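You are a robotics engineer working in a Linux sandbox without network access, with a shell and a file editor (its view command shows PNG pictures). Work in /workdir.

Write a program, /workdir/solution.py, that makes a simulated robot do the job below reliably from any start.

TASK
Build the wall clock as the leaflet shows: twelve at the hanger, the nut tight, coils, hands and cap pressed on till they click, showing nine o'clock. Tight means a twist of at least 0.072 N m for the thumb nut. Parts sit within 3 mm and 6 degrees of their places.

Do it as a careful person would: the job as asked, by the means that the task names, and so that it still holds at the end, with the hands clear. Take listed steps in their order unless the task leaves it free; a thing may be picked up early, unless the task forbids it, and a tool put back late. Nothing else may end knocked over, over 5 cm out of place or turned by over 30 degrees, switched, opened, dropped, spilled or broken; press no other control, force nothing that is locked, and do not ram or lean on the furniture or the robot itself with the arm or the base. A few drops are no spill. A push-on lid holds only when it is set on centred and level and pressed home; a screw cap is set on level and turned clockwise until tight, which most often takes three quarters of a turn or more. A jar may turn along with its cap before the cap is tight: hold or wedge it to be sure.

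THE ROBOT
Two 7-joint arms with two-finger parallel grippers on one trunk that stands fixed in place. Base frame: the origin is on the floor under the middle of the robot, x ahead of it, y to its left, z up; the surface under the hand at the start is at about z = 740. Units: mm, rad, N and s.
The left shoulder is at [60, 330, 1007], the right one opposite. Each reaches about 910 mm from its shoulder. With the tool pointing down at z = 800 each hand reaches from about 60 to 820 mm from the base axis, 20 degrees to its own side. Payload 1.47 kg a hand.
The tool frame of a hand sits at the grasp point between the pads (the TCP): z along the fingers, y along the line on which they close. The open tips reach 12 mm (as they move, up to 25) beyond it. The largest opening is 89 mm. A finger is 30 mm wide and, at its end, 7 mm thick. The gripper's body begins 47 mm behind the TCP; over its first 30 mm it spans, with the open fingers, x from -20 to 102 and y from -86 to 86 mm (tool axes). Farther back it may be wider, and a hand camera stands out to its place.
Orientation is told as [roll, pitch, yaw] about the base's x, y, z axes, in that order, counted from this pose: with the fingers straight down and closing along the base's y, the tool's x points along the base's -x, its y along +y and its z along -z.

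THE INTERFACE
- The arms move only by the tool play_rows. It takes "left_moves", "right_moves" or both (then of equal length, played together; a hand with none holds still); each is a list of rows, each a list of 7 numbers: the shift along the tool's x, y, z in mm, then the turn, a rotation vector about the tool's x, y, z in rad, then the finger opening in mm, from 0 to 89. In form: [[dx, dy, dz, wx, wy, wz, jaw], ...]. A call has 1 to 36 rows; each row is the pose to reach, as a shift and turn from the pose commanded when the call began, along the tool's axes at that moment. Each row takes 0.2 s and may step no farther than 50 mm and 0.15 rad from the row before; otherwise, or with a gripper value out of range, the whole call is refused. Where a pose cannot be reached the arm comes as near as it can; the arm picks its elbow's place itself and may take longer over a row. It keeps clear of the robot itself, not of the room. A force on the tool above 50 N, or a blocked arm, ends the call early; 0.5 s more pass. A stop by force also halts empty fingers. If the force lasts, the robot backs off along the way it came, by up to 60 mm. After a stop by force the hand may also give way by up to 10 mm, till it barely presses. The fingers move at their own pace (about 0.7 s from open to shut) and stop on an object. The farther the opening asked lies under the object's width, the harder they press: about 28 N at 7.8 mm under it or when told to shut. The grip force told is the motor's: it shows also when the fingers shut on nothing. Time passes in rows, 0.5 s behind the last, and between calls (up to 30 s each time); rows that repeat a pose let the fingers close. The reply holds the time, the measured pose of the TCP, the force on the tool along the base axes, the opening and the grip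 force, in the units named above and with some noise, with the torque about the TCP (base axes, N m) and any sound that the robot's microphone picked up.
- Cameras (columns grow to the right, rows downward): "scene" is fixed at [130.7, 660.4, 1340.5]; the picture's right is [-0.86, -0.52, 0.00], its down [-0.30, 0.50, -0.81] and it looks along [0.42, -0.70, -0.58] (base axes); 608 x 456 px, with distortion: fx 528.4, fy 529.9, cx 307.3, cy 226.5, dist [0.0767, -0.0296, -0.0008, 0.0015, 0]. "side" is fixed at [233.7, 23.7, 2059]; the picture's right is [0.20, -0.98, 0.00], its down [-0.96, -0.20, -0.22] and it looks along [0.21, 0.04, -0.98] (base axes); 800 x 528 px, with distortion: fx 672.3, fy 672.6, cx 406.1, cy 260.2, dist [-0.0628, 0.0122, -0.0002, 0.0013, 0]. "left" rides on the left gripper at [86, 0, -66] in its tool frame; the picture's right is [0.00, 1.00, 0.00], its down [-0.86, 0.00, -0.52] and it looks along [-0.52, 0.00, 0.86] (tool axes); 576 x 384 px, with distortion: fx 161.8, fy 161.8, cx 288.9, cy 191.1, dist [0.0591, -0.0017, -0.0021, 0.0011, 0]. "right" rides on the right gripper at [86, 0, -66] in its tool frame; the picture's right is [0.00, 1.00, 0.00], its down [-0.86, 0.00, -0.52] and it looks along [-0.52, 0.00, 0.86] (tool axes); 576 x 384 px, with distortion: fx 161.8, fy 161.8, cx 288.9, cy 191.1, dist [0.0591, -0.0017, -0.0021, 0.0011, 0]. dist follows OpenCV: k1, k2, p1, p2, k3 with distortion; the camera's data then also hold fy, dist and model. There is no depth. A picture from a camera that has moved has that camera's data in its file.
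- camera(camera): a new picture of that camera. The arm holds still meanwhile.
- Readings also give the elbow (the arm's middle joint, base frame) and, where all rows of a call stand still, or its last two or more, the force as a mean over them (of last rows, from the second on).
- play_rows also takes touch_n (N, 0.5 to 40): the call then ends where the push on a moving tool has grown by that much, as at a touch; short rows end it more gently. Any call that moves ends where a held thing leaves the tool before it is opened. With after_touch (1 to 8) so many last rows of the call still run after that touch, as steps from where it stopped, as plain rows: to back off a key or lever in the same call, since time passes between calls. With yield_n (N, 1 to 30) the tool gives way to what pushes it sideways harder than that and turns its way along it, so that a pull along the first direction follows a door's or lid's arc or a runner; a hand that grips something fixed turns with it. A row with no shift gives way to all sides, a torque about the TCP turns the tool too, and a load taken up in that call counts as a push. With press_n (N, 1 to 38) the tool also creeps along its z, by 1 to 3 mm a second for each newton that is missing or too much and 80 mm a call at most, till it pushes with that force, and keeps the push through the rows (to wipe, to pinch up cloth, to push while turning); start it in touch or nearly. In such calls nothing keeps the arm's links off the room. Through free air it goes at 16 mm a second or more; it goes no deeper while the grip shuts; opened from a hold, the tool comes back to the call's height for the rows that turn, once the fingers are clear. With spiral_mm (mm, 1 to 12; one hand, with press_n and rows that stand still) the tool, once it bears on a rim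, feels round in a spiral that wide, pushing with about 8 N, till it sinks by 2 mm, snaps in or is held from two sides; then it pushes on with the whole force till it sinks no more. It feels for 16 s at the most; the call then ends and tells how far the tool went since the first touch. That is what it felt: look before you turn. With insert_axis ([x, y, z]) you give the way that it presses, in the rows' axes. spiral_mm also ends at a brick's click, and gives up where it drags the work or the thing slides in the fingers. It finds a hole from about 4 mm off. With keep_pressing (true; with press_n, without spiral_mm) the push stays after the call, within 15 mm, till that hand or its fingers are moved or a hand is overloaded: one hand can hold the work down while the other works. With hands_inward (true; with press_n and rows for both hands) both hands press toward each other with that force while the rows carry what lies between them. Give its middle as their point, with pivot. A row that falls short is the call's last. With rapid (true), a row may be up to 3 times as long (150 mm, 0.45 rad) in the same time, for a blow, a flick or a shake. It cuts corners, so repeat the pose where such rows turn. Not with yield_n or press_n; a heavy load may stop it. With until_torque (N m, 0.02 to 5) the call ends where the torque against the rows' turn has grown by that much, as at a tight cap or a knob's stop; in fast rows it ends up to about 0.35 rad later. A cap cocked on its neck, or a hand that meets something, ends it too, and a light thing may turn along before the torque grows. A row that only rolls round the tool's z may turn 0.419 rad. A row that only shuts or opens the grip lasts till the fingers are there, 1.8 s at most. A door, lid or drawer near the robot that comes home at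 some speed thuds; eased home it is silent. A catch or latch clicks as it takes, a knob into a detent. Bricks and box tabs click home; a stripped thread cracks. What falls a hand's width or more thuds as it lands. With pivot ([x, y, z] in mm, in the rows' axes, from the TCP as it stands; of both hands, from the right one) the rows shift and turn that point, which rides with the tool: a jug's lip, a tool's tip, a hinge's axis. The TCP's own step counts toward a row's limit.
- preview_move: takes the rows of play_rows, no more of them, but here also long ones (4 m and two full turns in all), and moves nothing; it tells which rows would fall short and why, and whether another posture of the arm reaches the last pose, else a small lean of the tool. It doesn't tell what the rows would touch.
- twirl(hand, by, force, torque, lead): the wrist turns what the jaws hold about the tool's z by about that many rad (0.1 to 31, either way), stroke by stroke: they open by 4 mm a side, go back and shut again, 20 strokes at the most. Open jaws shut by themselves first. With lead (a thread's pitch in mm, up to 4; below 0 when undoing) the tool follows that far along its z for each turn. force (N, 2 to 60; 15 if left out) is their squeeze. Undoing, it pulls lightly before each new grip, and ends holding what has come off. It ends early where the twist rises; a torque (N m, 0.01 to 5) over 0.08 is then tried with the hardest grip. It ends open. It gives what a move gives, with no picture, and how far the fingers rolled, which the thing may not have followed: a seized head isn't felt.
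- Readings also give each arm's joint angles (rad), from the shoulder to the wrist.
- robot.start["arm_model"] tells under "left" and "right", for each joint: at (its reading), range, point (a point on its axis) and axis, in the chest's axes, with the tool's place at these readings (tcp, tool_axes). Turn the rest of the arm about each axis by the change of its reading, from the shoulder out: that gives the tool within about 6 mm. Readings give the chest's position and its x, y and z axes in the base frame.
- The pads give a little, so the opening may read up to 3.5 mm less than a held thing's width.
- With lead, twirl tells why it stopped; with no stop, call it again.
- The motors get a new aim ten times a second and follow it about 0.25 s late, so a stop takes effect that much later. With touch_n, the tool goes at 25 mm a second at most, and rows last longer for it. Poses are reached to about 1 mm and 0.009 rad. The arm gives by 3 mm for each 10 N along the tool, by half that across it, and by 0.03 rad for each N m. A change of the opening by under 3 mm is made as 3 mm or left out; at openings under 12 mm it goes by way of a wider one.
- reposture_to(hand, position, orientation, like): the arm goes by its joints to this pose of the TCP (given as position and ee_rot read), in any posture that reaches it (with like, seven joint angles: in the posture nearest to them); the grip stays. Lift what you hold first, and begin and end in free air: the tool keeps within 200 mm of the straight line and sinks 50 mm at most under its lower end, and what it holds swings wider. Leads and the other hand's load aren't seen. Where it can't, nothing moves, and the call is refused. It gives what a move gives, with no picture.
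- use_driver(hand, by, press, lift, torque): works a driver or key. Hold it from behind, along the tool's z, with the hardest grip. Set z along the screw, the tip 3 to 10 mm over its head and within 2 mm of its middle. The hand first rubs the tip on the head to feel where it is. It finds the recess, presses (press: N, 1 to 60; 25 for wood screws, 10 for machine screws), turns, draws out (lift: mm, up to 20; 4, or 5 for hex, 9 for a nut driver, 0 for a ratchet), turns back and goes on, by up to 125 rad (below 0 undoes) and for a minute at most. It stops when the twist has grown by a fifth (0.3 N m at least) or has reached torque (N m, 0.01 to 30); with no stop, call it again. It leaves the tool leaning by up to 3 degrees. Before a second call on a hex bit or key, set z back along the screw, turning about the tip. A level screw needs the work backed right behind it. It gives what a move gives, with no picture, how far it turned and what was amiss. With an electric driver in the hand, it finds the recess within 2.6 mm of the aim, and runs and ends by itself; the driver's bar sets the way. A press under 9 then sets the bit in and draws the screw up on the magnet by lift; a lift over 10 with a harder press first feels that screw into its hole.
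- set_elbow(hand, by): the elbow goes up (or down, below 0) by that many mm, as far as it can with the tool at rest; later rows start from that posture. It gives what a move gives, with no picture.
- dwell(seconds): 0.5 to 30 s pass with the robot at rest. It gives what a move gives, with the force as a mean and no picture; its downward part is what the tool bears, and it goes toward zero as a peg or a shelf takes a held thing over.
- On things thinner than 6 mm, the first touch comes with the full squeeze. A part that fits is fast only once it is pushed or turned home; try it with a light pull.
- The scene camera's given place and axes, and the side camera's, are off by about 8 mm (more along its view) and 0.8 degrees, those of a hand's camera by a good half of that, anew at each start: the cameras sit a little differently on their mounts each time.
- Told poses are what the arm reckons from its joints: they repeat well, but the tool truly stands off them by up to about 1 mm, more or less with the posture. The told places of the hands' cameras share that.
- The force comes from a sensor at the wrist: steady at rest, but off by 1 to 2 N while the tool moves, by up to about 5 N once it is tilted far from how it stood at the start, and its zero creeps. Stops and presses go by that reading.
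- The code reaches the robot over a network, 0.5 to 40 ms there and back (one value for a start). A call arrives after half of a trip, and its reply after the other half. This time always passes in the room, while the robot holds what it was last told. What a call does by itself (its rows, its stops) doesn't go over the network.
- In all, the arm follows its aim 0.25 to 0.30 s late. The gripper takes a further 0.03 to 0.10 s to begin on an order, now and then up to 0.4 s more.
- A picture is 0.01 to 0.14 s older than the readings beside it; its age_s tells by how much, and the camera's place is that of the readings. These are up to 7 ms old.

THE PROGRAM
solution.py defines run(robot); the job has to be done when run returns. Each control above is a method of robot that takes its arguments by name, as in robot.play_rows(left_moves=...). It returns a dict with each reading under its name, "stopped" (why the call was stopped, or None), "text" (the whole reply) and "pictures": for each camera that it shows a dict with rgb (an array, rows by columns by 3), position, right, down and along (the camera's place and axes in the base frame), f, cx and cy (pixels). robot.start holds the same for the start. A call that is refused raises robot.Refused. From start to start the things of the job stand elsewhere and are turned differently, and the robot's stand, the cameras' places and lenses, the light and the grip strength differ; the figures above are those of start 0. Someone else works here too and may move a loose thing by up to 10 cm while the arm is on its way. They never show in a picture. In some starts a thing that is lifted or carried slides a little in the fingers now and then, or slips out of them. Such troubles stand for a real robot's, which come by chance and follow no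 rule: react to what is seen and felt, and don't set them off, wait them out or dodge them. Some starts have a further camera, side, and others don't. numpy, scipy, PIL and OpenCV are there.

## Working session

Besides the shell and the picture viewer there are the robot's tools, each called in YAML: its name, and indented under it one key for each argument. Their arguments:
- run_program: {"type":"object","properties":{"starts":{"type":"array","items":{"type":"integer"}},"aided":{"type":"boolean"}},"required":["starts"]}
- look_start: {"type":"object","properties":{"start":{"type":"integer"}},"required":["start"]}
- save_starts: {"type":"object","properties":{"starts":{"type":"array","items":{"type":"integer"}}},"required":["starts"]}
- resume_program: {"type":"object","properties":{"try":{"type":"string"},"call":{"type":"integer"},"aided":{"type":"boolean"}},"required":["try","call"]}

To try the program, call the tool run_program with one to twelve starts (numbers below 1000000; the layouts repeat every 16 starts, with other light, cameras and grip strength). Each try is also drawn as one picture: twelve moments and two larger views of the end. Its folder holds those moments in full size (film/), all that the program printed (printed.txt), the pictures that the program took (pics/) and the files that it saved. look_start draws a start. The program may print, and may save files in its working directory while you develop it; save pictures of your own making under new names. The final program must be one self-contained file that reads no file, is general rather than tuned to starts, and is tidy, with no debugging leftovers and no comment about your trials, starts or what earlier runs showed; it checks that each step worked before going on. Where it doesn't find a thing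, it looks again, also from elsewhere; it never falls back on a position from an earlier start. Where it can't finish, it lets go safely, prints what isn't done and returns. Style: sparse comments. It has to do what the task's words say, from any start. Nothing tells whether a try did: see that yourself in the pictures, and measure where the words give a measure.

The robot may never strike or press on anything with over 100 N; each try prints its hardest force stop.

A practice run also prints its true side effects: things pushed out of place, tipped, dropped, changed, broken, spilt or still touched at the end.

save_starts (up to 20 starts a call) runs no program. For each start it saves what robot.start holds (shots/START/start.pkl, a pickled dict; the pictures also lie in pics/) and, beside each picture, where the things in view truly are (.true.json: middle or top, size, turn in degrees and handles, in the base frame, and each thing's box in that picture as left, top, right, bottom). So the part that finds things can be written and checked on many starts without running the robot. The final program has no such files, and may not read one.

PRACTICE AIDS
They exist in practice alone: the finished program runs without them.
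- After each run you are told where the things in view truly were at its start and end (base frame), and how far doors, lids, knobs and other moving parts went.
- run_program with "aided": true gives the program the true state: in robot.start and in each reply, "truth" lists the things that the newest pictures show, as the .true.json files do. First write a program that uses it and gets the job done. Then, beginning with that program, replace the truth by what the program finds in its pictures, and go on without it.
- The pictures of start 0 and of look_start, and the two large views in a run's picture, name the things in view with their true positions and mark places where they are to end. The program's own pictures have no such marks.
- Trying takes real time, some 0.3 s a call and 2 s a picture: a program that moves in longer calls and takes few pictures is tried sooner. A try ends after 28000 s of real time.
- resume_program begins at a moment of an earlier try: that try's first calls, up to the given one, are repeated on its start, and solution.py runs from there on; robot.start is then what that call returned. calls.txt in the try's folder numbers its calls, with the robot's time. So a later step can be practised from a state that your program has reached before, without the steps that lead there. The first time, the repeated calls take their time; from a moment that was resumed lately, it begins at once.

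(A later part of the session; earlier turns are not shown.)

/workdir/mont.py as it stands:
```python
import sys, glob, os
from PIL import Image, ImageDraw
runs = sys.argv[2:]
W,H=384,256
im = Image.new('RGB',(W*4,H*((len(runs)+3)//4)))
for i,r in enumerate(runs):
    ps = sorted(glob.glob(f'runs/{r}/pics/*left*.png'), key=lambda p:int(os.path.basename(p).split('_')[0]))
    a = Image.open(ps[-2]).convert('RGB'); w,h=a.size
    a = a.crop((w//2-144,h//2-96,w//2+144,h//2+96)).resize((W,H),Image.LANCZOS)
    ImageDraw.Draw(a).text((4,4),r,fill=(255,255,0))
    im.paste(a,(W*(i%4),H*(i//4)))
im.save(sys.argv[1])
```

View /workdir/v/m83.png

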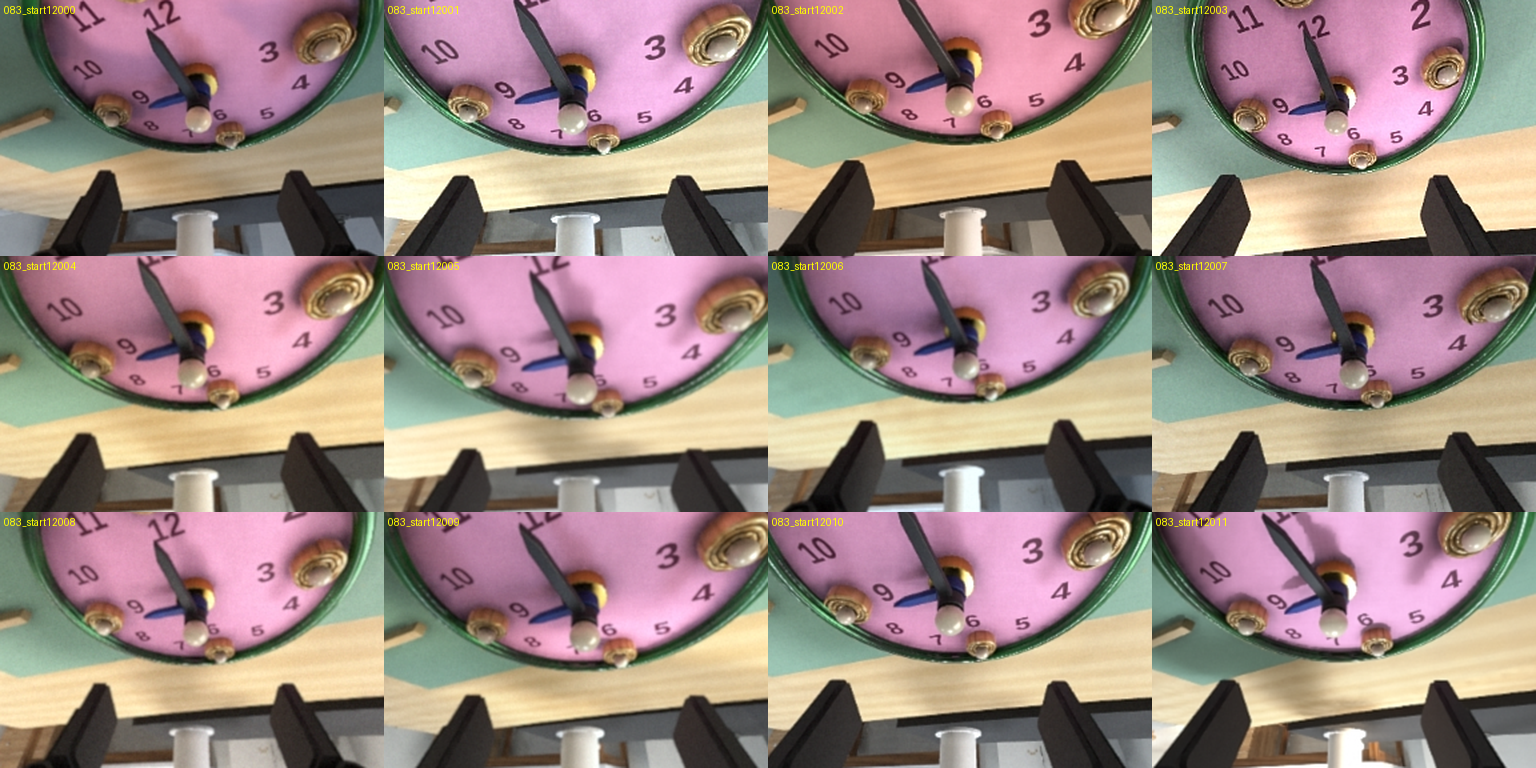

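run_program:
  starts: [12012,12013,12014,12015,12016,12017,12018,12019,12020,12021,12022,12023]

```text
start 12012: the program ran to its end; ended at 1588 s after 615 calls; force stops 0; side effects: none; picture: runs/084_start12012/film.png
truly, at the start (base frame, mm): clock movement middle [775.0, 119.0, 776.0], turned -3.0 degrees; pink clock face middle [643.0, 285.0, 768.0], turned -140.0 degrees; hour coil middle [509.0, -17.0, 760.0], turned -67.0 degrees; hour coil middle [504.0, -93.0, 760.0], turned -172.0 degrees; hour coil middle [574.0, -15.0, 760.0], turned -100.0 degrees; hour coil middle [593.0, -95.0, 760.0], turned -90.0 degrees; thumb nut middle [576.0, -183.0, 756.0], turned -27.0 degrees; hour hand middle [638.0, -103.0, 755.0], turned 77.0 degrees; minute hand middle [752.0, -169.0, 755.0], turned -6.0 degrees; pearl cap middle [554.0, -148.0, 758.0], turned 115.0 degrees; clock case middle [621.0, 90.0, 769.0], turned -90.0 degrees; green work board middle [643.0, 90.0, 757.0], turned -90.0 degrees
truly, at the end (base frame, mm): clock movement middle [598.0, 91.0, 785.0], turned -91.0 degrees; pink clock face middle [607.0, 91.0, 782.0], turned -91.0 degrees; hour coil middle [667.0, 90.0, 788.0], turned -23.0 degrees; hour coil middle [606.0, 31.0, 788.0], turned -140.0 degrees; hour coil middle [608.0, 151.0, 788.0], turned -17.0 degrees; hour coil middle [547.0, 92.0, 788.0], turned 134.0 degrees; thumb nut middle [606.0, 91.0, 784.0], turned -108.0 degrees; hour hand middle [607.0, 104.0, 793.0], turned -92.0 degrees; minute hand middle [626.0, 91.0, 801.0], turned -91.0 degrees; pearl cap middle [606.0, 91.0, 810.0], turned 81.0 degrees
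The clock is built.

start 12013: the program ran to its end; ended at 1231 s after 483 calls; force stops 0; side effects: none; picture: runs/084_start12013/film.png
truly, at the start (base frame, mm): clock movement middle [719.0, 104.0, 776.0], turned -16.0 degrees; pink clock face middle [593.0, 335.0, 768.0], turned -140.0 degrees; hour coil middle [395.0, 30.0, 748.0], turned 113.0 degrees; hour coil middle [440.0, -67.0, 753.0], turned -89.0 degrees; hour coil middle [543.0, 15.0, 760.0], turned -90.0 degrees; hour coil middle [543.0, -45.0, 760.0], turned -90.0 degrees; thumb nut middle [543.0, -105.0, 756.0], turned -90.0 degrees; hour hand middle [588.0, -7.0, 755.0], turned -135.0 degrees; minute hand middle [663.0, -96.0, 755.0], turned -159.0 degrees; pearl cap middle [476.0, -154.0, 746.0], turned -106.0 degrees; clock case middle [571.0, 140.0, 769.0], turned -90.0 degrees; green work board middle [593.0, 140.0, 757.0], turned -90.0 degrees
truly, at the end (base frame, mm): clock movement middle [547.0, 141.0, 785.0], turned -91.0 degrees; pink clock face middle [555.0, 141.0, 782.0], turned -90.0 degrees; hour coil middle [556.0, 80.0, 788.0], turned 68.0 degrees; hour coil middle [496.0, 141.0, 788.0], turned -82.0 degrees; hour coil middle [556.0, 200.0, 788.0], turned 23.0 degrees; hour coil middle [616.0, 140.0, 788.0], turned -45.0 degrees; thumb nut middle [555.0, 141.0, 784.0], turned -77.0 degrees; hour hand middle [555.0, 153.0, 793.0], turned -88.0 degrees; minute hand middle [575.0, 141.0, 801.0], turned -90.0 degrees; pearl cap middle [555.0, 141.0, 810.0], turned 143.0 degrees; clock case middle [569.0, 140.0, 769.0], turned -90.0 degrees
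The clock is built.

start 12014: the program ran to its end; ended at 1619 s after 620 calls; force stops 0; side effects: none; picture: runs/084_start12014/film.png
truly, at the start (base frame, mm): clock movement middle [772.0, -14.0, 776.0], turned -9.0 degrees; pink clock face middle [643.0, 335.0, 768.0], turned -140.0 degrees; hour coil middle [538.0, 15.0, 760.0], turned -90.0 degrees; hour coil middle [552.0, -33.0, 760.0], turned 8.0 degrees; hour coil middle [593.0, 15.0, 760.0], turned -90.0 degrees; hour coil middle [593.0, -45.0, 760.0], turned -90.0 degrees; thumb nut middle [577.0, -85.0, 756.0], turned -77.0 degrees; hour hand middle [711.0, -50.0, 755.0], turned 70.0 degrees; minute hand middle [669.0, -148.0, 752.0], turned 26.0 degrees; pearl cap middle [490.0, -112.0, 746.0], turned -67.0 degrees; clock case middle [621.0, 140.0, 769.0], turned -90.0 degrees; green work board middle [643.0, 140.0, 757.0], turned -90.0 degrees
truly, at the end (base frame, mm): clock movement middle [599.0, 141.0, 785.0], turned -91.0 degrees; pink clock face middle [607.0, 142.0, 782.0], turned -90.0 degrees; hour coil middle [668.0, 141.0, 788.0], turned -67.0 degrees; hour coil middle [607.0, 81.0, 788.0], turned -122.0 degrees; hour coil middle [608.0, 201.0, 788.0], turned 22.0 degrees; hour coil middle [548.0, 141.0, 788.0], turned 157.0 degrees; thumb nut middle [607.0, 141.0, 784.0], turned -68.0 degrees; hour hand middle [608.0, 154.0, 793.0], turned -92.0 degrees; minute hand middle [627.0, 142.0, 801.0], turned -88.0 degrees; pearl cap middle [607.0, 141.0, 810.0], turned -83.0 degrees
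The clock is built.

start 12015: the program ran to its end; ended at 1425 s after 553 calls; force stops 0; side effects: none; picture: runs/084_start12015/film.png
truly, at the start (base frame, mm): clock movement middle [656.0, -66.0, 776.0], turned 106.0 degrees; pink clock face middle [593.0, 335.0, 768.0], turned -140.0 degrees; hour coil middle [488.0, 15.0, 760.0], turned -90.0 degrees; hour coil middle [458.0, -27.0, 760.0], turned 101.0 degrees; hour coil middle [543.0, 15.0, 760.0], turned -90.0 degrees; hour coil middle [513.0, -45.0, 760.0], turned -120.0 degrees; thumb nut middle [543.0, -105.0, 756.0], turned -90.0 degrees; hour hand middle [587.0, -31.0, 755.0], turned -48.0 degrees; minute hand middle [665.0, -147.0, 745.0], turned -98.0 degrees; pearl cap middle [465.0, -81.0, 758.0], turned -56.0 degrees; clock case middle [571.0, 140.0, 769.0], turned -90.0 degrees; green work board middle [593.0, 140.0, 757.0], turned -90.0 degrees
truly, at the end (base frame, mm): clock movement middle [548.0, 141.0, 785.0], turned -91.0 degrees; pink clock face middle [556.0, 140.0, 782.0], turned -90.0 degrees; hour coil middle [616.0, 140.0, 788.0], turned -23.0 degrees; hour coil middle [557.0, 201.0, 788.0], turned -113.0 degrees; hour coil middle [496.0, 141.0, 788.0], turned 112.0 degrees; hour coil middle [556.0, 81.0, 788.0], turned -159.0 degrees; thumb nut middle [556.0, 141.0, 784.0], turned -78.0 degrees; hour hand middle [556.0, 153.0, 793.0], turned -89.0 degrees; minute hand middle [576.0, 140.0, 801.0], turned -92.0 degrees; pearl cap middle [556.0, 141.0, 810.0], turned -28.0 degrees; clock case middle [569.0, 141.0, 769.0], turned -91.0 degrees
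The clock is built.

start 12016: the program ran to its end; ended at 1397 s after 543 calls; force stops 0; side effects: none; picture: runs/084_start12016/film.png
truly, at the start (base frame, mm): clock movement middle [706.0, -112.0, 776.0], turned 91.0 degrees; pink clock face middle [593.0, 285.0, 768.0], turned -140.0 degrees; hour coil middle [438.0, 20.0, 748.0], turned -64.0 degrees; hour coil middle [426.0, -100.0, 747.0], turned -155.0 degrees; hour coil middle [543.0, -35.0, 760.0], turned -90.0 degrees; hour coil middle [543.0, -95.0, 760.0], turned -90.0 degrees; thumb nut middle [519.0, -138.0, 756.0], turned 101.0 degrees; hour hand middle [610.0, -72.0, 755.0], turned -98.0 degrees; minute hand middle [638.0, -193.0, 755.0], turned -141.0 degrees; pearl cap middle [361.0, -47.0, 746.0], turned -148.0 degrees; clock case middle [571.0, 90.0, 769.0], turned -90.0 degrees; green work board middle [593.0, 90.0, 757.0], turned -90.0 degrees
truly, at the end (base frame, mm): clock movement middle [548.0, 91.0, 785.0], turned -91.0 degrees; pink clock face middle [557.0, 92.0, 782.0], turned -91.0 degrees; hour coil middle [497.0, 91.0, 788.0], turned 112.0 degrees; hour coil middle [556.0, 31.0, 788.0], turned -110.0 degrees; hour coil middle [617.0, 90.0, 788.0], turned -68.0 degrees; hour coil middle [557.0, 151.0, 788.0], turned 46.0 degrees; thumb nut middle [556.0, 91.0, 784.0], turned 99.0 degrees; hour hand middle [556.0, 104.0, 793.0], turned -88.0 degrees; minute hand middle [576.0, 91.0, 801.0], turned -90.0 degrees; pearl cap middle [556.0, 91.0, 810.0], turned -141.0 degrees
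The clock is built.

start 12017: the program ran to its end; ended at 1692 s after 643 calls; force stops 0; side effects: none; picture: runs/084_start12017/film.png
truly, at the start (base frame, mm): clock movement middle [664.0, -41.0, 776.0], turned -80.0 degrees; pink clock face middle [593.0, 335.0, 768.0], turned -140.0 degrees; hour coil middle [431.0, 25.0, 748.0], turned 21.0 degrees; hour coil middle [407.0, -21.0, 748.0], turned -117.0 degrees; hour coil middle [535.0, 25.0, 760.0], turned -141.0 degrees; hour coil middle [543.0, -45.0, 760.0], turned -90.0 degrees; thumb nut middle [504.0, -164.0, 744.0], turned -23.0 degrees; hour hand middle [587.0, -19.0, 755.0], turned 127.0 degrees; minute hand middle [674.0, -149.0, 751.0], turned -51.0 degrees; pearl cap middle [455.0, -81.0, 758.0], turned 63.0 degrees; clock case middle [571.0, 140.0, 769.0], turned -90.0 degrees; green work board middle [593.0, 140.0, 757.0], turned -90.0 degrees
truly, at the end (base frame, mm): clock movement middle [548.0, 141.0, 785.0], turned -90.0 degrees; pink clock face middle [556.0, 140.0, 782.0], turned -89.0 degrees; hour coil middle [496.0, 140.0, 788.0], turned -123.0 degrees; hour coil middle [556.0, 80.0, 788.0], turned -158.0 degrees; hour coil middle [616.0, 141.0, 788.0], turned -119.0 degrees; hour coil middle [556.0, 200.0, 788.0], turned 45.0 degrees; thumb nut middle [556.0, 141.0, 784.0], turned 5.0 degrees; hour hand middle [555.0, 153.0, 793.0], turned -88.0 degrees; minute hand middle [576.0, 141.0, 801.0], turned -89.0 degrees; pearl cap middle [556.0, 141.0, 810.0], turned 94.0 degrees; clock case middle [569.0, 140.0, 769.0], turned -90.0 degrees
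Once more, as the nut slides over the thread, so it is upside down
Once more, as the hour hand has slid in the fingers
The clock is built.

start 12018: the program ran to its end; ended at 1730 s after 647 calls; force stops 0; side effects: none; picture: runs/084_start12018/film.png
truly, at the start (base frame, mm): clock movement middle [707.0, -38.0, 776.0], turned 69.0 degrees; pink clock face middle [593.0, 285.0, 768.0], turned -140.0 degrees; hour coil middle [488.0, -35.0, 760.0], turned -90.0 degrees; hour coil middle [458.0, -90.0, 760.0], turned 149.0 degrees; hour coil middle [543.0, -35.0, 760.0], turned -90.0 degrees; hour coil middle [543.0, -95.0, 760.0], turned -90.0 degrees; thumb nut middle [543.0, -155.0, 756.0], turned -90.0 degrees; hour hand middle [669.0, -134.0, 755.0], turned 19.0 degrees; minute hand middle [587.0, -193.0, 754.0], turned -15.0 degrees; pearl cap middle [441.0, -169.0, 746.0], turned 109.0 degrees; clock case middle [571.0, 90.0, 769.0], turned -90.0 degrees; green work board middle [593.0, 90.0, 757.0], turned -90.0 degrees; clock leaflet middle [867.0, 98.0, 873.0], turned -92.0 degrees
truly, at the end (base frame, mm): clock movement middle [549.0, 91.0, 785.0], turned -91.0 degrees; pink clock face middle [556.0, 91.0, 782.0], turned -90.0 degrees; hour coil middle [617.0, 91.0, 788.0], turned 43.0 degrees; hour coil middle [497.0, 91.0, 788.0], turned 21.0 degrees; hour coil middle [557.0, 31.0, 788.0], turned -159.0 degrees; hour coil middle [557.0, 151.0, 788.0], turned 42.0 degrees; thumb nut middle [557.0, 91.0, 784.0], turned -86.0 degrees; hour hand middle [557.0, 104.0, 793.0], turned -91.0 degrees; minute hand middle [577.0, 91.0, 801.0], turned -91.0 degrees; pearl cap middle [557.0, 91.0, 810.0], turned 39.0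 degrees
The clock is built.

start 12019: the program ran to its end; ended at 2009 s after 771 calls; force stops 0; side effects: none; picture: runs/084_start12019/film.png
truly, at the start (base frame, mm): clock movement middle [817.0, 175.0, 776.0], turned -86.0 degrees; pink clock face middle [693.0, 335.0, 768.0], turned -140.0 degrees; hour coil middle [525.0, 58.0, 748.0], turned 78.0 degrees; hour coil middle [532.0, -9.0, 747.0], turned -73.0 degrees; hour coil middle [632.0, 11.0, 760.0], turned -135.0 degrees; hour coil middle [643.0, -45.0, 760.0], turned -90.0 degrees; thumb nut middle [643.0, -105.0, 756.0], turned -90.0 degrees; hour hand middle [697.0, -8.0, 755.0], turned -92.0 degrees; minute hand middle [740.0, -123.0, 755.0], turned -68.0 degrees; pearl cap middle [427.0, -25.0, 746.0], turned 21.0 degrees; clock case middle [671.0, 140.0, 769.0], turned -90.0 degrees
truly, at the end (base frame, mm): clock movement middle [649.0, 142.0, 785.0], turned -91.0 degrees; pink clock face middle [657.0, 141.0, 782.0], turned -90.0 degrees; hour coil middle [597.0, 142.0, 788.0], turned -69.0 degrees; hour coil middle [656.0, 81.0, 788.0], turned -94.0 degrees; hour coil middle [658.0, 201.0, 788.0], turned -23.0 degrees; hour coil middle [717.0, 140.0, 788.0], turned -68.0 degrees; thumb nut middle [657.0, 142.0, 784.0], turned -150.0 degrees; hour hand middle [657.0, 154.0, 793.0], turned -91.0 degrees; minute hand middle [677.0, 141.0, 801.0], turned -92.0 degrees; pearl cap middle [657.0, 142.0, 810.0], turned 51.0 degrees
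Once more, as the coil slipped in the fingers
Once more, as the nut slipped in the fingers
The clock is built.

start 12020: the program ran to its end; ended at 1507 s after 564 calls; force stops 0; side effects: none; picture: runs/084_start12020/film.png
truly, at the start (base frame, mm): clock movement middle [714.0, -14.0, 776.0], turned -5.0 degrees; pink clock face middle [593.0, 335.0, 768.0], turned -140.0 degrees; hour coil middle [420.0, -5.0, 748.0], turned -25.0 degrees; hour coil middle [409.0, -71.0, 748.0], turned -153.0 degrees; hour coil middle [543.0, 15.0, 760.0], turned -90.0 degrees; hour coil middle [543.0, -45.0, 760.0], turned -90.0 degrees; thumb nut middle [543.0, -105.0, 756.0], turned -90.0 degrees; hour hand middle [610.0, -22.0, 755.0], turned -98.0 degrees; minute hand middle [665.0, -101.0, 755.0], turned -43.0 degrees; pearl cap middle [523.0, -155.0, 746.0], turned 96.0 degrees; clock case middle [571.0, 140.0, 769.0], turned -90.0 degrees; green work board middle [593.0, 140.0, 757.0], turned -90.0 degrees
truly, at the end (base frame, mm): clock movement middle [549.0, 142.0, 785.0], turned -91.0 degrees; pink clock face middle [557.0, 142.0, 782.0], turned -91.0 degrees; hour coil middle [557.0, 81.0, 788.0], turned -69.0 degrees; hour coil middle [498.0, 142.0, 788.0], turned 68.0 degrees; hour coil middle [559.0, 201.0, 788.0], turned 21.0 degrees; hour coil middle [618.0, 140.0, 788.0], turned -45.0 degrees; thumb nut middle [557.0, 141.0, 784.0], turned -76.0 degrees; hour hand middle [557.0, 154.0, 793.0], turned -91.0 degrees; minute hand middle [577.0, 141.0, 801.0], turned -91.0 degrees; pearl cap middle [557.0, 141.0, 810.0], turned 51.0 degrees; clock case middle [571.0, 141.0, 769.0], turned -91.0 degrees
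The clock is built.

start 12021: the program ran to its end; ended at 1382 s after 525 calls; force stops 0; side effects: none; picture: runs/084_start12021/film.png
truly, at the start (base frame, mm): clock movement middle [760.0, -33.0, 776.0], turned 41.0 degrees; pink clock face middle [643.0, 335.0, 768.0], turned -140.0 degrees; hour coil middle [470.0, 106.0, 748.0], turned 8.0 degrees; hour coil middle [473.0, -34.0, 748.0], turned 92.0 degrees; hour coil middle [593.0, 15.0, 760.0], turned -90.0 degrees; hour coil middle [561.0, -37.0, 760.0], turned -33.0 degrees; thumb nut middle [593.0, -105.0, 756.0], turned -90.0 degrees; hour hand middle [660.0, -22.0, 755.0], turned -98.0 degrees; minute hand middle [660.0, -93.0, 755.0], turned 50.0 degrees; pearl cap middle [507.0, -99.0, 758.0], turned 28.0 degrees; clock case middle [621.0, 140.0, 769.0], turned -90.0 degrees; green work board middle [643.0, 140.0, 757.0], turned -90.0 degrees
truly, at the end (base frame, mm): clock movement middle [598.0, 141.0, 785.0], turned -90.0 degrees; pink clock face middle [606.0, 141.0, 782.0], turned -89.0 degrees; hour coil middle [546.0, 140.0, 788.0], turned -145.0 degrees; hour coil middle [666.0, 141.0, 788.0], turned 137.0 degrees; hour coil middle [606.0, 200.0, 788.0], turned 22.0 degrees; hour coil middle [606.0, 80.0, 788.0], turned -95.0 degrees; thumb nut middle [606.0, 141.0, 784.0], turned -72.0 degrees; hour hand middle [606.0, 153.0, 793.0], turned -91.0 degrees; minute hand middle [626.0, 141.0, 801.0], turned -90.0 degrees; pearl cap middle [606.0, 141.0, 810.0], turned 94.0 degrees
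Once more, as the coil slipped in the fingers
The clock is built.

start 12022: the program ran to its end; ended at 1508 s after 578 calls; force stops 0; side effects: none; picture: runs/084_start12022/film.png
truly, at the start (base frame, mm): clock movement middle [717.0, -24.0, 776.0], turned 175.0 degrees; pink clock face middle [643.0, 335.0, 768.0], turned -140.0 degrees; hour coil middle [478.0, 85.0, 748.0], turned 75.0 degrees; hour coil middle [517.0, -16.0, 760.0], turned 160.0 degrees; hour coil middle [563.0, 20.0, 760.0], turned -180.0 degrees; hour coil middle [593.0, -45.0, 760.0], turned -90.0 degrees; thumb nut middle [593.0, -105.0, 756.0], turned -90.0 degrees; hour hand middle [660.0, -22.0, 755.0], turned -98.0 degrees; minute hand middle [636.0, -101.0, 755.0], turned -149.0 degrees; pearl cap middle [552.0, -164.0, 746.0], turned -73.0 degrees; clock case middle [621.0, 140.0, 769.0], turned -90.0 degrees; green work board middle [643.0, 140.0, 757.0], turned -90.0 degrees
truly, at the end (base frame, mm): clock movement middle [599.0, 142.0, 785.0], turned -91.0 degrees; pink clock face middle [606.0, 142.0, 782.0], turned -90.0 degrees; hour coil middle [667.0, 141.0, 788.0], turned 112.0 degrees; hour coil middle [607.0, 201.0, 788.0], turned -68.0 degrees; hour coil middle [607.0, 81.0, 788.0], turned 113.0 degrees; hour coil middle [547.0, 141.0, 788.0], turned 111.0 degrees; thumb nut middle [607.0, 142.0, 784.0], turned -117.0 degrees; hour hand middle [606.0, 154.0, 793.0], turned -89.0 degrees; minute hand middle [627.0, 141.0, 801.0], turned -90.0 degrees; pearl cap middle [607.0, 142.0, 810.0], turned -179.0 degrees
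The clock is built.

start 12023: the program ran to its end; ended at 1368 s after 533 calls; force stops 0; side effects: none; picture: runs/084_start12023/film.png
truly, at the start (base frame, mm): clock movement middle [765.0, 51.0, 776.0], turned 176.0 degrees; pink clock face middle [643.0, 335.0, 768.0], turned -140.0 degrees; hour coil middle [490.0, 94.0, 752.0], turned 118.0 degrees; hour coil middle [476.0, -33.0, 748.0], turned -98.0 degrees; hour coil middle [574.0, 31.0, 760.0], turned 173.0 degrees; hour coil middle [584.0, -11.0, 760.0], turned -67.0 degrees; thumb nut middle [584.0, -130.0, 756.0], turned 29.0 degrees; hour hand middle [632.0, -32.0, 755.0], turned -172.0 degrees; minute hand middle [642.0, -106.0, 755.0], turned -41.0 degrees; pearl cap middle [380.0, -70.0, 746.0], turned 10.0 degrees; clock case middle [621.0, 140.0, 769.0], turned -90.0 degrees; green work board middle [643.0, 140.0, 757.0], turned -90.0 degrees
truly, at the end (base frame, mm): clock movement middle [599.0, 141.0, 785.0], turned -90.0 degrees; pink clock face middle [607.0, 141.0, 782.0], turned -89.0 degrees; hour coil middle [607.0, 81.0, 788.0], turned -158.0 degrees; hour coil middle [547.0, 140.0, 788.0], turned 111.0 degrees; hour coil middle [607.0, 201.0, 788.0], turned -112.0 degrees; hour coil middle [667.0, 141.0, 788.0], turned -21.0 degrees; thumb nut middle [607.0, 141.0, 784.0], turned 29.0 degrees; hour hand middle [606.0, 153.0, 793.0], turned -89.0 degrees; minute hand middle [627.0, 141.0, 801.0], turned -89.0 degrees; pearl cap middle [607.0, 141.0, 810.0], turned 52.0 degrees
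The clock is built.
```

run_program:
  starts: [12024,12025,12026,12027,12028,12029,12030,12031,12032,12033,12034,12035]

```text
start 12024: the program ran to its end; ended at 1463 s after 566 calls; force stops 0; side effects: none; picture: runs/085_start12024/film.png
truly, at the start (base frame, mm): clock movement middle [733.0, 7.0, 776.0], turned 12.0 degrees; pink clock face middle [643.0, 335.0, 768.0], turned -140.0 degrees; hour coil middle [514.0, 9.0, 760.0], turned -94.0 degrees; hour coil middle [548.0, -71.0, 760.0], turned 31.0 degrees; hour coil middle [593.0, 15.0, 760.0], turned -90.0 degrees; hour coil middle [593.0, -45.0, 760.0], turned -90.0 degrees; thumb nut middle [593.0, -105.0, 756.0], turned -90.0 degrees; hour hand middle [631.0, -29.0, 755.0], turned 94.0 degrees; minute hand middle [738.0, -104.0, 755.0], turned -60.0 degrees; pearl cap middle [599.0, -179.0, 746.0], turned -72.0 degrees; clock case middle [621.0, 140.0, 769.0], turned -90.0 degrees; green work board middle [643.0, 140.0, 757.0], turned -90.0 degrees
truly, at the end (base frame, mm): clock movement middle [598.0, 141.0, 785.0], turned -91.0 degrees; pink clock face middle [606.0, 141.0, 782.0], turned -90.0 degrees; hour coil middle [666.0, 141.0, 788.0], turned -68.0 degrees; hour coil middle [546.0, 140.0, 788.0], turned -106.0 degrees; hour coil middle [606.0, 200.0, 788.0], turned 23.0 degrees; hour coil middle [606.0, 80.0, 788.0], turned -156.0 degrees; thumb nut middle [606.0, 141.0, 784.0], turned -74.0 degrees; hour hand middle [606.0, 153.0, 793.0], turned -90.0 degrees; minute hand middle [626.0, 141.0, 801.0], turned -90.0 degrees; pearl cap middle [606.0, 141.0, 810.0], turned -119.0 degrees
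The clock is built.

start 12025: the program ran to its end; ended at 1317 s after 503 calls; force stops 0; side effects: none; picture: runs/085_start12025/film.png
truly, at the start (base frame, mm): clock movement middle [680.0, -79.0, 776.0], turned 113.0 degrees; pink clock face middle [593.0, 285.0, 768.0], turned -140.0 degrees; hour coil middle [436.0, -15.0, 748.0], turned -81.0 degrees; hour coil middle [390.0, -83.0, 748.0], turned -65.0 degrees; hour coil middle [506.0, -17.0, 760.0], turned -4.0 degrees; hour coil middle [543.0, -95.0, 760.0], turned -90.0 degrees; thumb nut middle [523.0, -160.0, 756.0], turned 123.0 degrees; hour hand middle [610.0, -72.0, 755.0], turned -98.0 degrees; minute hand middle [633.0, -153.0, 755.0], turned -84.0 degrees; pearl cap middle [331.0, -87.0, 746.0], turned -83.0 degrees; clock case middle [571.0, 90.0, 769.0], turned -90.0 degrees; green work board middle [593.0, 90.0, 757.0], turned -90.0 degrees
truly, at the end (base frame, mm): clock movement middle [548.0, 91.0, 785.0], turned -91.0 degrees; pink clock face middle [556.0, 91.0, 782.0], turned -90.0 degrees; hour coil middle [617.0, 90.0, 788.0], turned -68.0 degrees; hour coil middle [556.0, 30.0, 788.0], turned -112.0 degrees; hour coil middle [497.0, 91.0, 788.0], turned -158.0 degrees; hour coil middle [557.0, 150.0, 788.0], turned 45.0 degrees; thumb nut middle [556.0, 91.0, 784.0], turned 125.0 degrees; hour hand middle [556.0, 103.0, 793.0], turned -91.0 degrees; minute hand middle [576.0, 91.0, 801.0], turned -90.0 degrees; pearl cap middle [556.0, 91.0, 810.0], turned -54.0 degrees
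The clock is built.

start 12026: the program ran to its end; ended at 1599 s after 631 calls; force stops 0; side effects: none; picture: runs/085_start12026/film.png
truly, at the start (base frame, mm): clock movement middle [763.0, 160.0, 776.0], turned 24.0 degrees; pink clock face middle [643.0, 335.0, 768.0], turned -140.0 degrees; hour coil middle [483.0, -9.0, 748.0], turned 17.0 degrees; hour coil middle [520.0, -52.0, 760.0], turned 154.0 degrees; hour coil middle [593.0, 15.0, 760.0], turned -90.0 degrees; hour coil middle [564.0, -40.0, 760.0], turned 110.0 degrees; thumb nut middle [548.0, -137.0, 756.0], turned -118.0 degrees; hour hand middle [656.0, -41.0, 755.0], turned -41.0 degrees; minute hand middle [686.0, -126.0, 755.0], turned -96.0 degrees; pearl cap middle [356.0, -45.0, 746.0], turned -52.0 degrees; clock case middle [621.0, 140.0, 769.0], turned -90.0 degrees; green work board middle [643.0, 140.0, 757.0], turned -90.0 degrees
truly, at the end (base frame, mm): clock movement middle [600.0, 140.0, 785.0], turned -90.0 degrees; pink clock face middle [608.0, 140.0, 782.0], turned -89.0 degrees; hour coil middle [548.0, 139.0, 788.0], turned -172.0 degrees; hour coil middle [668.0, 141.0, 788.0], turned -158.0 degrees; hour coil middle [608.0, 200.0, 788.0], turned 24.0 degrees; hour coil middle [609.0, 80.0, 788.0], turned 54.0 degrees; thumb nut middle [608.0, 140.0, 784.0], turned -100.0 degrees; hour hand middle [608.0, 153.0, 793.0], turned -90.0 degrees; minute hand middle [628.0, 140.0, 801.0], turned -90.0 degrees; pearl cap middle [608.0, 140.0, 810.0], turned -21.0 degrees
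Once more, as the hour hand has slid in the fingers
Once more, as the minute hand slipped in the fingers
Once more, as the minute hand has slid in the fingers
The clock is built.

start 12027: the program ran to its end; ended at 1660 s after 639 calls; force stops 0; side effects: none; picture: runs/085_start12027/film.png
truly, at the start (base frame, mm): clock movement middle [754.0, -119.0, 776.0], turned 29.0 degrees; pink clock face middle [643.0, 235.0, 768.0], turned -140.0 degrees; hour coil middle [473.0, -2.0, 748.0], turned -100.0 degrees; hour coil middle [541.0, -106.0, 760.0], turned -50.0 degrees; hour coil middle [593.0, -85.0, 760.0], turned -90.0 degrees; hour coil middle [593.0, -145.0, 760.0], turned -90.0 degrees; thumb nut middle [561.0, -216.0, 756.0], turned 151.0 degrees; hour hand middle [655.0, -127.0, 755.0], turned 68.0 degrees; minute hand middle [617.0, -190.0, 755.0], turned 110.0 degrees; pearl cap middle [470.0, -195.0, 746.0], turned 88.0 degrees; clock case middle [621.0, 40.0, 769.0], turned -90.0 degrees; green work board middle [643.0, 40.0, 757.0], turned -90.0 degrees
truly, at the end (base frame, mm): clock movement middle [600.0, 42.0, 785.0], turned -91.0 degrees; pink clock face middle [608.0, 42.0, 782.0], turned -90.0 degrees; hour coil middle [548.0, 42.0, 788.0], turned 144.0 degrees; hour coil middle [608.0, -19.0, 788.0], turned -99.0 degrees; hour coil middle [668.0, 41.0, 788.0], turned -46.0 degrees; hour coil middle [608.0, 101.0, 788.0], turned 24.0 degrees; thumb nut middle [608.0, 42.0, 784.0], turned 60.0 degrees; hour hand middle [608.0, 54.0, 793.0], turned -91.0 degrees; minute hand middle [628.0, 41.0, 801.0], turned -91.0 degrees; pearl cap middle [608.0, 42.0, 810.0], turned -102.0 degrees
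Once more, as the minute hand slipped in the fingers
The clock is built.

start 12028: the program ran to its end; ended at 1515 s after 583 calls; force stops 1, the hardest at 50 N; side effects: none; picture: runs/085_start12028/film.png
truly, at the start (base frame, mm): clock movement middle [775.0, 119.0, 776.0], turned -2.0 degrees; pink clock face middle [643.0, 285.0, 768.0], turned -140.0 degrees; hour coil middle [509.0, -17.0, 760.0], turned -67.0 degrees; hour coil middle [504.0, -93.0, 760.0], turned -172.0 degrees; hour coil middle [574.0, -15.0, 760.0], turned -100.0 degrees; hour coil middle [593.0, -95.0, 760.0], turned -90.0 degrees; thumb nut middle [576.0, -183.0, 756.0], turned -27.0 degrees; hour hand middle [638.0, -103.0, 755.0], turned 77.0 degrees; minute hand middle [752.0, -169.0, 755.0], turned -6.0 degrees; pearl cap middle [554.0, -148.0, 758.0], turned 115.0 degrees; clock case middle [621.0, 90.0, 769.0], turned -90.0 degrees; green work board middle [643.0, 90.0, 757.0], turned -90.0 degrees
truly, at the end (base frame, mm): clock movement middle [599.0, 91.0, 785.0], turned -90.0 degrees; pink clock face middle [606.0, 91.0, 782.0], turned -90.0 degrees; hour coil middle [667.0, 90.0, 788.0], turned -23.0 degrees; hour coil middle [607.0, 151.0, 788.0], turned -14.0 degrees; hour coil middle [607.0, 31.0, 788.0], turned 158.0 degrees; hour coil middle [547.0, 91.0, 788.0], turned 134.0 degrees; thumb nut middle [607.0, 91.0, 784.0], turned -87.0 degrees; hour hand middle [607.0, 104.0, 793.0], turned -89.0 degrees; minute hand middle [627.0, 91.0, 801.0], turned -91.0 degrees; pearl cap middle [607.0, 91.0, 810.0], turned 81.0 degrees
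The clock is built.

start 12029: the program ran to its end; ended at 1366 s after 543 calls; force stops 0; side effects: none; picture: runs/085_start12029/film.png
truly, at the start (base frame, mm): clock movement middle [719.0, 104.0, 776.0], turned -16.0 degrees; pink clock face middle [593.0, 335.0, 768.0], turned -140.0 degrees; hour coil middle [395.0, 30.0, 748.0], turned 113.0 degrees; hour coil middle [440.0, -67.0, 753.0], turned -89.0 degrees; hour coil middle [543.0, 15.0, 760.0], turned -90.0 degrees; hour coil middle [543.0, -45.0, 760.0], turned -90.0 degrees; thumb nut middle [543.0, -105.0, 756.0], turned -90.0 degrees; hour hand middle [588.0, -7.0, 755.0], turned -135.0 degrees; minute hand middle [663.0, -96.0, 755.0], turned -159.0 degrees; pearl cap middle [476.0, -154.0, 746.0], turned -106.0 degrees; clock case middle [571.0, 140.0, 769.0], turned -90.0 degrees; green work board middle [593.0, 140.0, 757.0], turned -90.0 degrees
truly, at the end (base frame, mm): clock movement middle [547.0, 141.0, 785.0], turned -90.0 degrees; pink clock face middle [555.0, 141.0, 782.0], turned -90.0 degrees; hour coil middle [616.0, 140.0, 788.0], turned 157.0 degrees; hour coil middle [556.0, 80.0, 788.0], turned 24.0 degrees; hour coil middle [556.0, 200.0, 788.0], turned 21.0 degrees; hour coil middle [496.0, 141.0, 788.0], turned 135.0 degrees; thumb nut middle [555.0, 141.0, 784.0], turned -77.0 degrees; hour hand middle [555.0, 154.0, 793.0], turned -89.0 degrees; minute hand middle [575.0, 141.0, 801.0], turned -91.0 degrees; pearl cap middle [555.0, 141.0, 810.0], turned 142.0 degrees; clock case middle [569.0, 140.0, 769.0], turned -90.0 degrees
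The clock is built.

start 12030: the program ran to its end; ended at 1501 s after 576 calls; force stops 0; side effects: none; picture: runs/085_start12030/film.png
truly, at the start (base frame, mm): clock movement middle [772.0, -14.0, 776.0], turned -9.0 degrees; pink clock face middle [643.0, 335.0, 768.0], turned -140.0 degrees; hour coil middle [538.0, 15.0, 760.0], turned -90.0 degrees; hour coil middle [552.0, -33.0, 760.0], turned 8.0 degrees; hour coil middle [593.0, 15.0, 760.0], turned -90.0 degrees; hour coil middle [593.0, -45.0, 760.0], turned -90.0 degrees; thumb nut middle [577.0, -85.0, 756.0], turned -78.0 degrees; hour hand middle [711.0, -51.0, 755.0], turned 70.0 degrees; minute hand middle [669.0, -148.0, 752.0], turned 26.0 degrees; pearl cap middle [490.0, -113.0, 746.0], turned -67.0 degrees; clock case middle [621.0, 140.0, 769.0], turned -90.0 degrees; green work board middle [643.0, 140.0, 757.0], turned -90.0 degrees
truly, at the end (base frame, mm): clock movement middle [598.0, 141.0, 785.0], turned -90.0 degrees; pink clock face middle [606.0, 141.0, 782.0], turned -90.0 degrees; hour coil middle [666.0, 140.0, 788.0], turned 21.0 degrees; hour coil middle [606.0, 80.0, 788.0], turned -58.0 degrees; hour coil middle [607.0, 200.0, 788.0], turned 23.0 degrees; hour coil middle [546.0, 141.0, 788.0], turned 113.0 degrees; thumb nut middle [606.0, 141.0, 784.0], turned -66.0 degrees; hour hand middle [606.0, 153.0, 793.0], turned -90.0 degrees; minute hand middle [626.0, 141.0, 801.0], turned -89.0 degrees; pearl cap middle [606.0, 141.0, 810.0], turned -83.0 degrees
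The clock is built.

start 12031: the program ran to its end; ended at 1572 s after 612 calls; force stops 0; side effects: none; picture: runs/085_start12031/film.png
truly, at the start (base frame, mm): clock movement middle [656.0, -66.0, 776.0], turned 106.0 degrees; pink clock face middle [593.0, 335.0, 768.0], turned -140.0 degrees; hour coil middle [488.0, 15.0, 760.0], turned -90.0 degrees; hour coil middle [458.0, -27.0, 760.0], turned 101.0 degrees; hour coil middle [543.0, 15.0, 760.0], turned -90.0 degrees; hour coil middle [513.0, -45.0, 760.0], turned -120.0 degrees; thumb nut middle [543.0, -105.0, 756.0], turned -90.0 degrees; hour hand middle [587.0, -31.0, 755.0], turned -48.0 degrees; minute hand middle [665.0, -147.0, 745.0], turned -98.0 degrees; pearl cap middle [465.0, -81.0, 758.0], turned -56.0 degrees; clock case middle [571.0, 140.0, 769.0], turned -90.0 degrees; green work board middle [593.0, 140.0, 757.0], turned -90.0 degrees
truly, at the end (base frame, mm): clock movement middle [547.0, 141.0, 785.0], turned -90.0 degrees; pink clock face middle [555.0, 140.0, 782.0], turned -90.0 degrees; hour coil middle [556.0, 80.0, 788.0], turned -173.0 degrees; hour coil middle [616.0, 140.0, 788.0], turned 167.0 degrees; hour coil middle [556.0, 200.0, 788.0], turned 23.0 degrees; hour coil middle [496.0, 140.0, 788.0], turned 113.0 degrees; thumb nut middle [555.0, 141.0, 784.0], turned -42.0 degrees; hour hand middle [555.0, 153.0, 793.0], turned -90.0 degrees; minute hand middle [575.0, 141.0, 801.0], turned -90.0 degrees; pearl cap middle [555.0, 141.0, 810.0], turned -22.0 degrees; clock case middle [569.0, 140.0, 769.0], turned -90.0 degrees
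Once more, as the coil has slid in the fingers
Once more, as the grip missed the minute hand
Once more, as the grip missed the minute hand
The clock is built.

start 12032: the program ran to its end; ended at 1437 s after 560 calls; force stops 0; side effects: none; picture: runs/085_start12032/film.png
truly, at the start (base frame, mm): clock movement middle [706.0, -112.0, 776.0], turned 91.0 degrees; pink clock face middle [593.0, 285.0, 768.0], turned -140.0 degrees; hour coil middle [438.0, 20.0, 748.0], turned -64.0 degrees; hour coil middle [426.0, -100.0, 747.0], turned -155.0 degrees; hour coil middle [543.0, -35.0, 760.0], turned -90.0 degrees; hour coil middle [543.0, -95.0, 760.0], turned -90.0 degrees; thumb nut middle [519.0, -138.0, 756.0], turned 101.0 degrees; hour hand middle [610.0, -72.0, 755.0], turned -98.0 degrees; minute hand middle [638.0, -193.0, 755.0], turned -141.0 degrees; pearl cap middle [361.0, -47.0, 746.0], turned -148.0 degrees; clock case middle [571.0, 90.0, 769.0], turned -90.0 degrees; green work board middle [593.0, 90.0, 757.0], turned -90.0 degrees
truly, at the end (base frame, mm): clock movement middle [549.0, 92.0, 785.0], turned -92.0 degrees; pink clock face middle [558.0, 92.0, 782.0], turned -91.0 degrees; hour coil middle [497.0, 93.0, 788.0], turned 110.0 degrees; hour coil middle [556.0, 32.0, 788.0], turned 68.0 degrees; hour coil middle [617.0, 90.0, 788.0], turned -67.0 degrees; hour coil middle [559.0, 152.0, 788.0], turned 44.0 degrees; thumb nut middle [557.0, 91.0, 784.0], turned 99.0 degrees; hour hand middle [557.0, 104.0, 793.0], turned -92.0 degrees; minute hand middle [577.0, 92.0, 801.0], turned -89.0 degrees; pearl cap middle [557.0, 91.0, 810.0], turned -142.0 degrees
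The clock is built.

start 12033: the program ran to its end; ended at 1361 s after 525 calls; force stops 0; side effects: none; picture: runs/085_start12033/film.png
truly, at the start (base frame, mm): clock movement middle [664.0, -41.0, 776.0], turned -80.0 degrees; pink clock face middle [593.0, 335.0, 768.0], turned -140.0 degrees; hour coil middle [431.0, 25.0, 748.0], turned 21.0 degrees; hour coil middle [407.0, -21.0, 748.0], turned -117.0 degrees; hour coil middle [535.0, 25.0, 760.0], turned -141.0 degrees; hour coil middle [543.0, -45.0, 760.0], turned -90.0 degrees; thumb nut middle [504.0, -164.0, 744.0], turned -23.0 degrees; hour hand middle [587.0, -19.0, 755.0], turned 127.0 degrees; minute hand middle [674.0, -149.0, 751.0], turned -51.0 degrees; pearl cap middle [455.0, -81.0, 758.0], turned 63.0 degrees; clock case middle [571.0, 140.0, 769.0], turned -90.0 degrees; green work board middle [593.0, 140.0, 757.0], turned -90.0 degrees
truly, at the end (base frame, mm): clock movement middle [550.0, 141.0, 785.0], turned -91.0 degrees; pink clock face middle [558.0, 141.0, 782.0], turned -90.0 degrees; hour coil middle [498.0, 142.0, 788.0], turned -126.0 degrees; hour coil middle [557.0, 81.0, 788.0], turned -160.0 degrees; hour coil middle [559.0, 201.0, 788.0], turned -27.0 degrees; hour coil middle [618.0, 140.0, 788.0], turned -45.0 degrees; thumb nut middle [558.0, 141.0, 784.0], turned -29.0 degrees; hour hand middle [558.0, 154.0, 793.0], turned -92.0 degrees; minute hand middle [578.0, 141.0, 801.0], turned -90.0 degrees; pearl cap middle [558.0, 141.0, 810.0], turned 94.0 degrees; clock case middle [571.0, 141.0, 769.0], turned -91.0 degrees
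Once more, as the nut slides over the thread, so it is upside down
The clock is built.

start 12034: the program ran to its end; ended at 1725 s after 635 calls; force stops 0; side effects: none; picture: runs/085_start12034/film.png
truly, at the start (base frame, mm): clock movement middle [707.0, -38.0, 776.0], turned 69.0 degrees; pink clock face middle [593.0, 285.0, 768.0], turned -140.0 degrees; hour coil middle [488.0, -35.0, 760.0], turned -90.0 degrees; hour coil middle [458.0, -90.0, 760.0], turned 149.0 degrees; hour coil middle [543.0, -35.0, 760.0], turned -90.0 degrees; hour coil middle [543.0, -95.0, 760.0], turned -90.0 degrees; thumb nut middle [543.0, -155.0, 756.0], turned -90.0 degrees; hour hand middle [669.0, -134.0, 755.0], turned 19.0 degrees; minute hand middle [587.0, -193.0, 754.0], turned -15.0 degrees; pearl cap middle [441.0, -169.0, 746.0], turned 109.0 degrees; clock case middle [571.0, 90.0, 769.0], turned -90.0 degrees; green work board middle [593.0, 90.0, 757.0], turned -90.0 degrees
truly, at the end (base frame, mm): clock movement middle [548.0, 91.0, 785.0], turned -90.0 degrees; pink clock face middle [556.0, 91.0, 782.0], turned -90.0 degrees; hour coil middle [617.0, 91.0, 788.0], turned -45.0 degrees; hour coil middle [557.0, 151.0, 788.0], turned -78.0 degrees; hour coil middle [497.0, 91.0, 788.0], turned 112.0 degrees; hour coil middle [556.0, 31.0, 788.0], turned -135.0 degrees; thumb nut middle [556.0, 91.0, 784.0], turned -89.0 degrees; hour hand middle [556.0, 104.0, 793.0], turned -90.0 degrees; minute hand middle [576.0, 91.0, 801.0], turned -91.0 degrees; pearl cap middle [556.0, 91.0, 810.0], turned 76.0 degrees
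Once more, as the hour hand has slid in the fingers
The clock is built.

start 12035: the program ran to its end; ended at 1689 s after 634 calls; force stops 0; side effects: none; picture: runs/085_start12035/film.png
truly, at the start (base frame, mm): clock movement middle [817.0, 176.0, 776.0], turned -86.0 degrees; pink clock face middle [693.0, 335.0, 768.0], turned -140.0 degrees; hour coil middle [525.0, 58.0, 748.0], turned 79.0 degrees; hour coil middle [532.0, -9.0, 747.0], turned -73.0 degrees; hour coil middle [632.0, 11.0, 760.0], turned -135.0 degrees; hour coil middle [643.0, -45.0, 760.0], turned -90.0 degrees; thumb nut middle [643.0, -105.0, 756.0], turned -90.0 degrees; hour hand middle [697.0, -7.0, 755.0], turned -92.0 degrees; minute hand middle [741.0, -123.0, 755.0], turned -68.0 degrees; pearl cap middle [427.0, -25.0, 746.0], turned 21.0 degrees; clock case middle [671.0, 140.0, 769.0], turned -90.0 degrees; green work board middle [693.0, 140.0, 757.0], turned -90.0 degrees
truly, at the end (base frame, mm): clock movement middle [648.0, 141.0, 785.0], turned -91.0 degrees; pink clock face middle [656.0, 141.0, 782.0], turned -91.0 degrees; hour coil middle [658.0, 201.0, 788.0], turned -158.0 degrees; hour coil middle [656.0, 81.0, 788.0], turned -9.0 degrees; hour coil middle [717.0, 140.0, 788.0], turned -113.0 degrees; hour coil middle [597.0, 142.0, 788.0], turned 112.0 degrees; thumb nut middle [656.0, 141.0, 784.0], turned -139.0 degrees; hour hand middle [657.0, 154.0, 793.0], turned -93.0 degrees; minute hand middle [676.0, 141.0, 801.0], turned -91.0 degrees; pearl cap middle [656.0, 141.0, 810.0], turned 52.0 degrees
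Once more, as the coil slipped in the fingers
Once more, as the nut slipped in the fingers
The clock is built.
```

```bash
cd /workdir && md5sum solution.py bak_final/solution_083.py && grep -nE "open\(|pickle|truth|imwrite|\.save\(|shut_on|TODO|debug" solution.py | head; awk 'length>120' solution.py | wc -l; grep -c "print(" solution.py; python3 mont.py v/m85.png $(ls runs | grep ^085_) | tail -1
```

```text
10b1be16dd0fb5d6971588868cd88830  solution.py
10b1be16dd0fb5d6971588868cd88830  bak_final/solution_083.py
0
3
```

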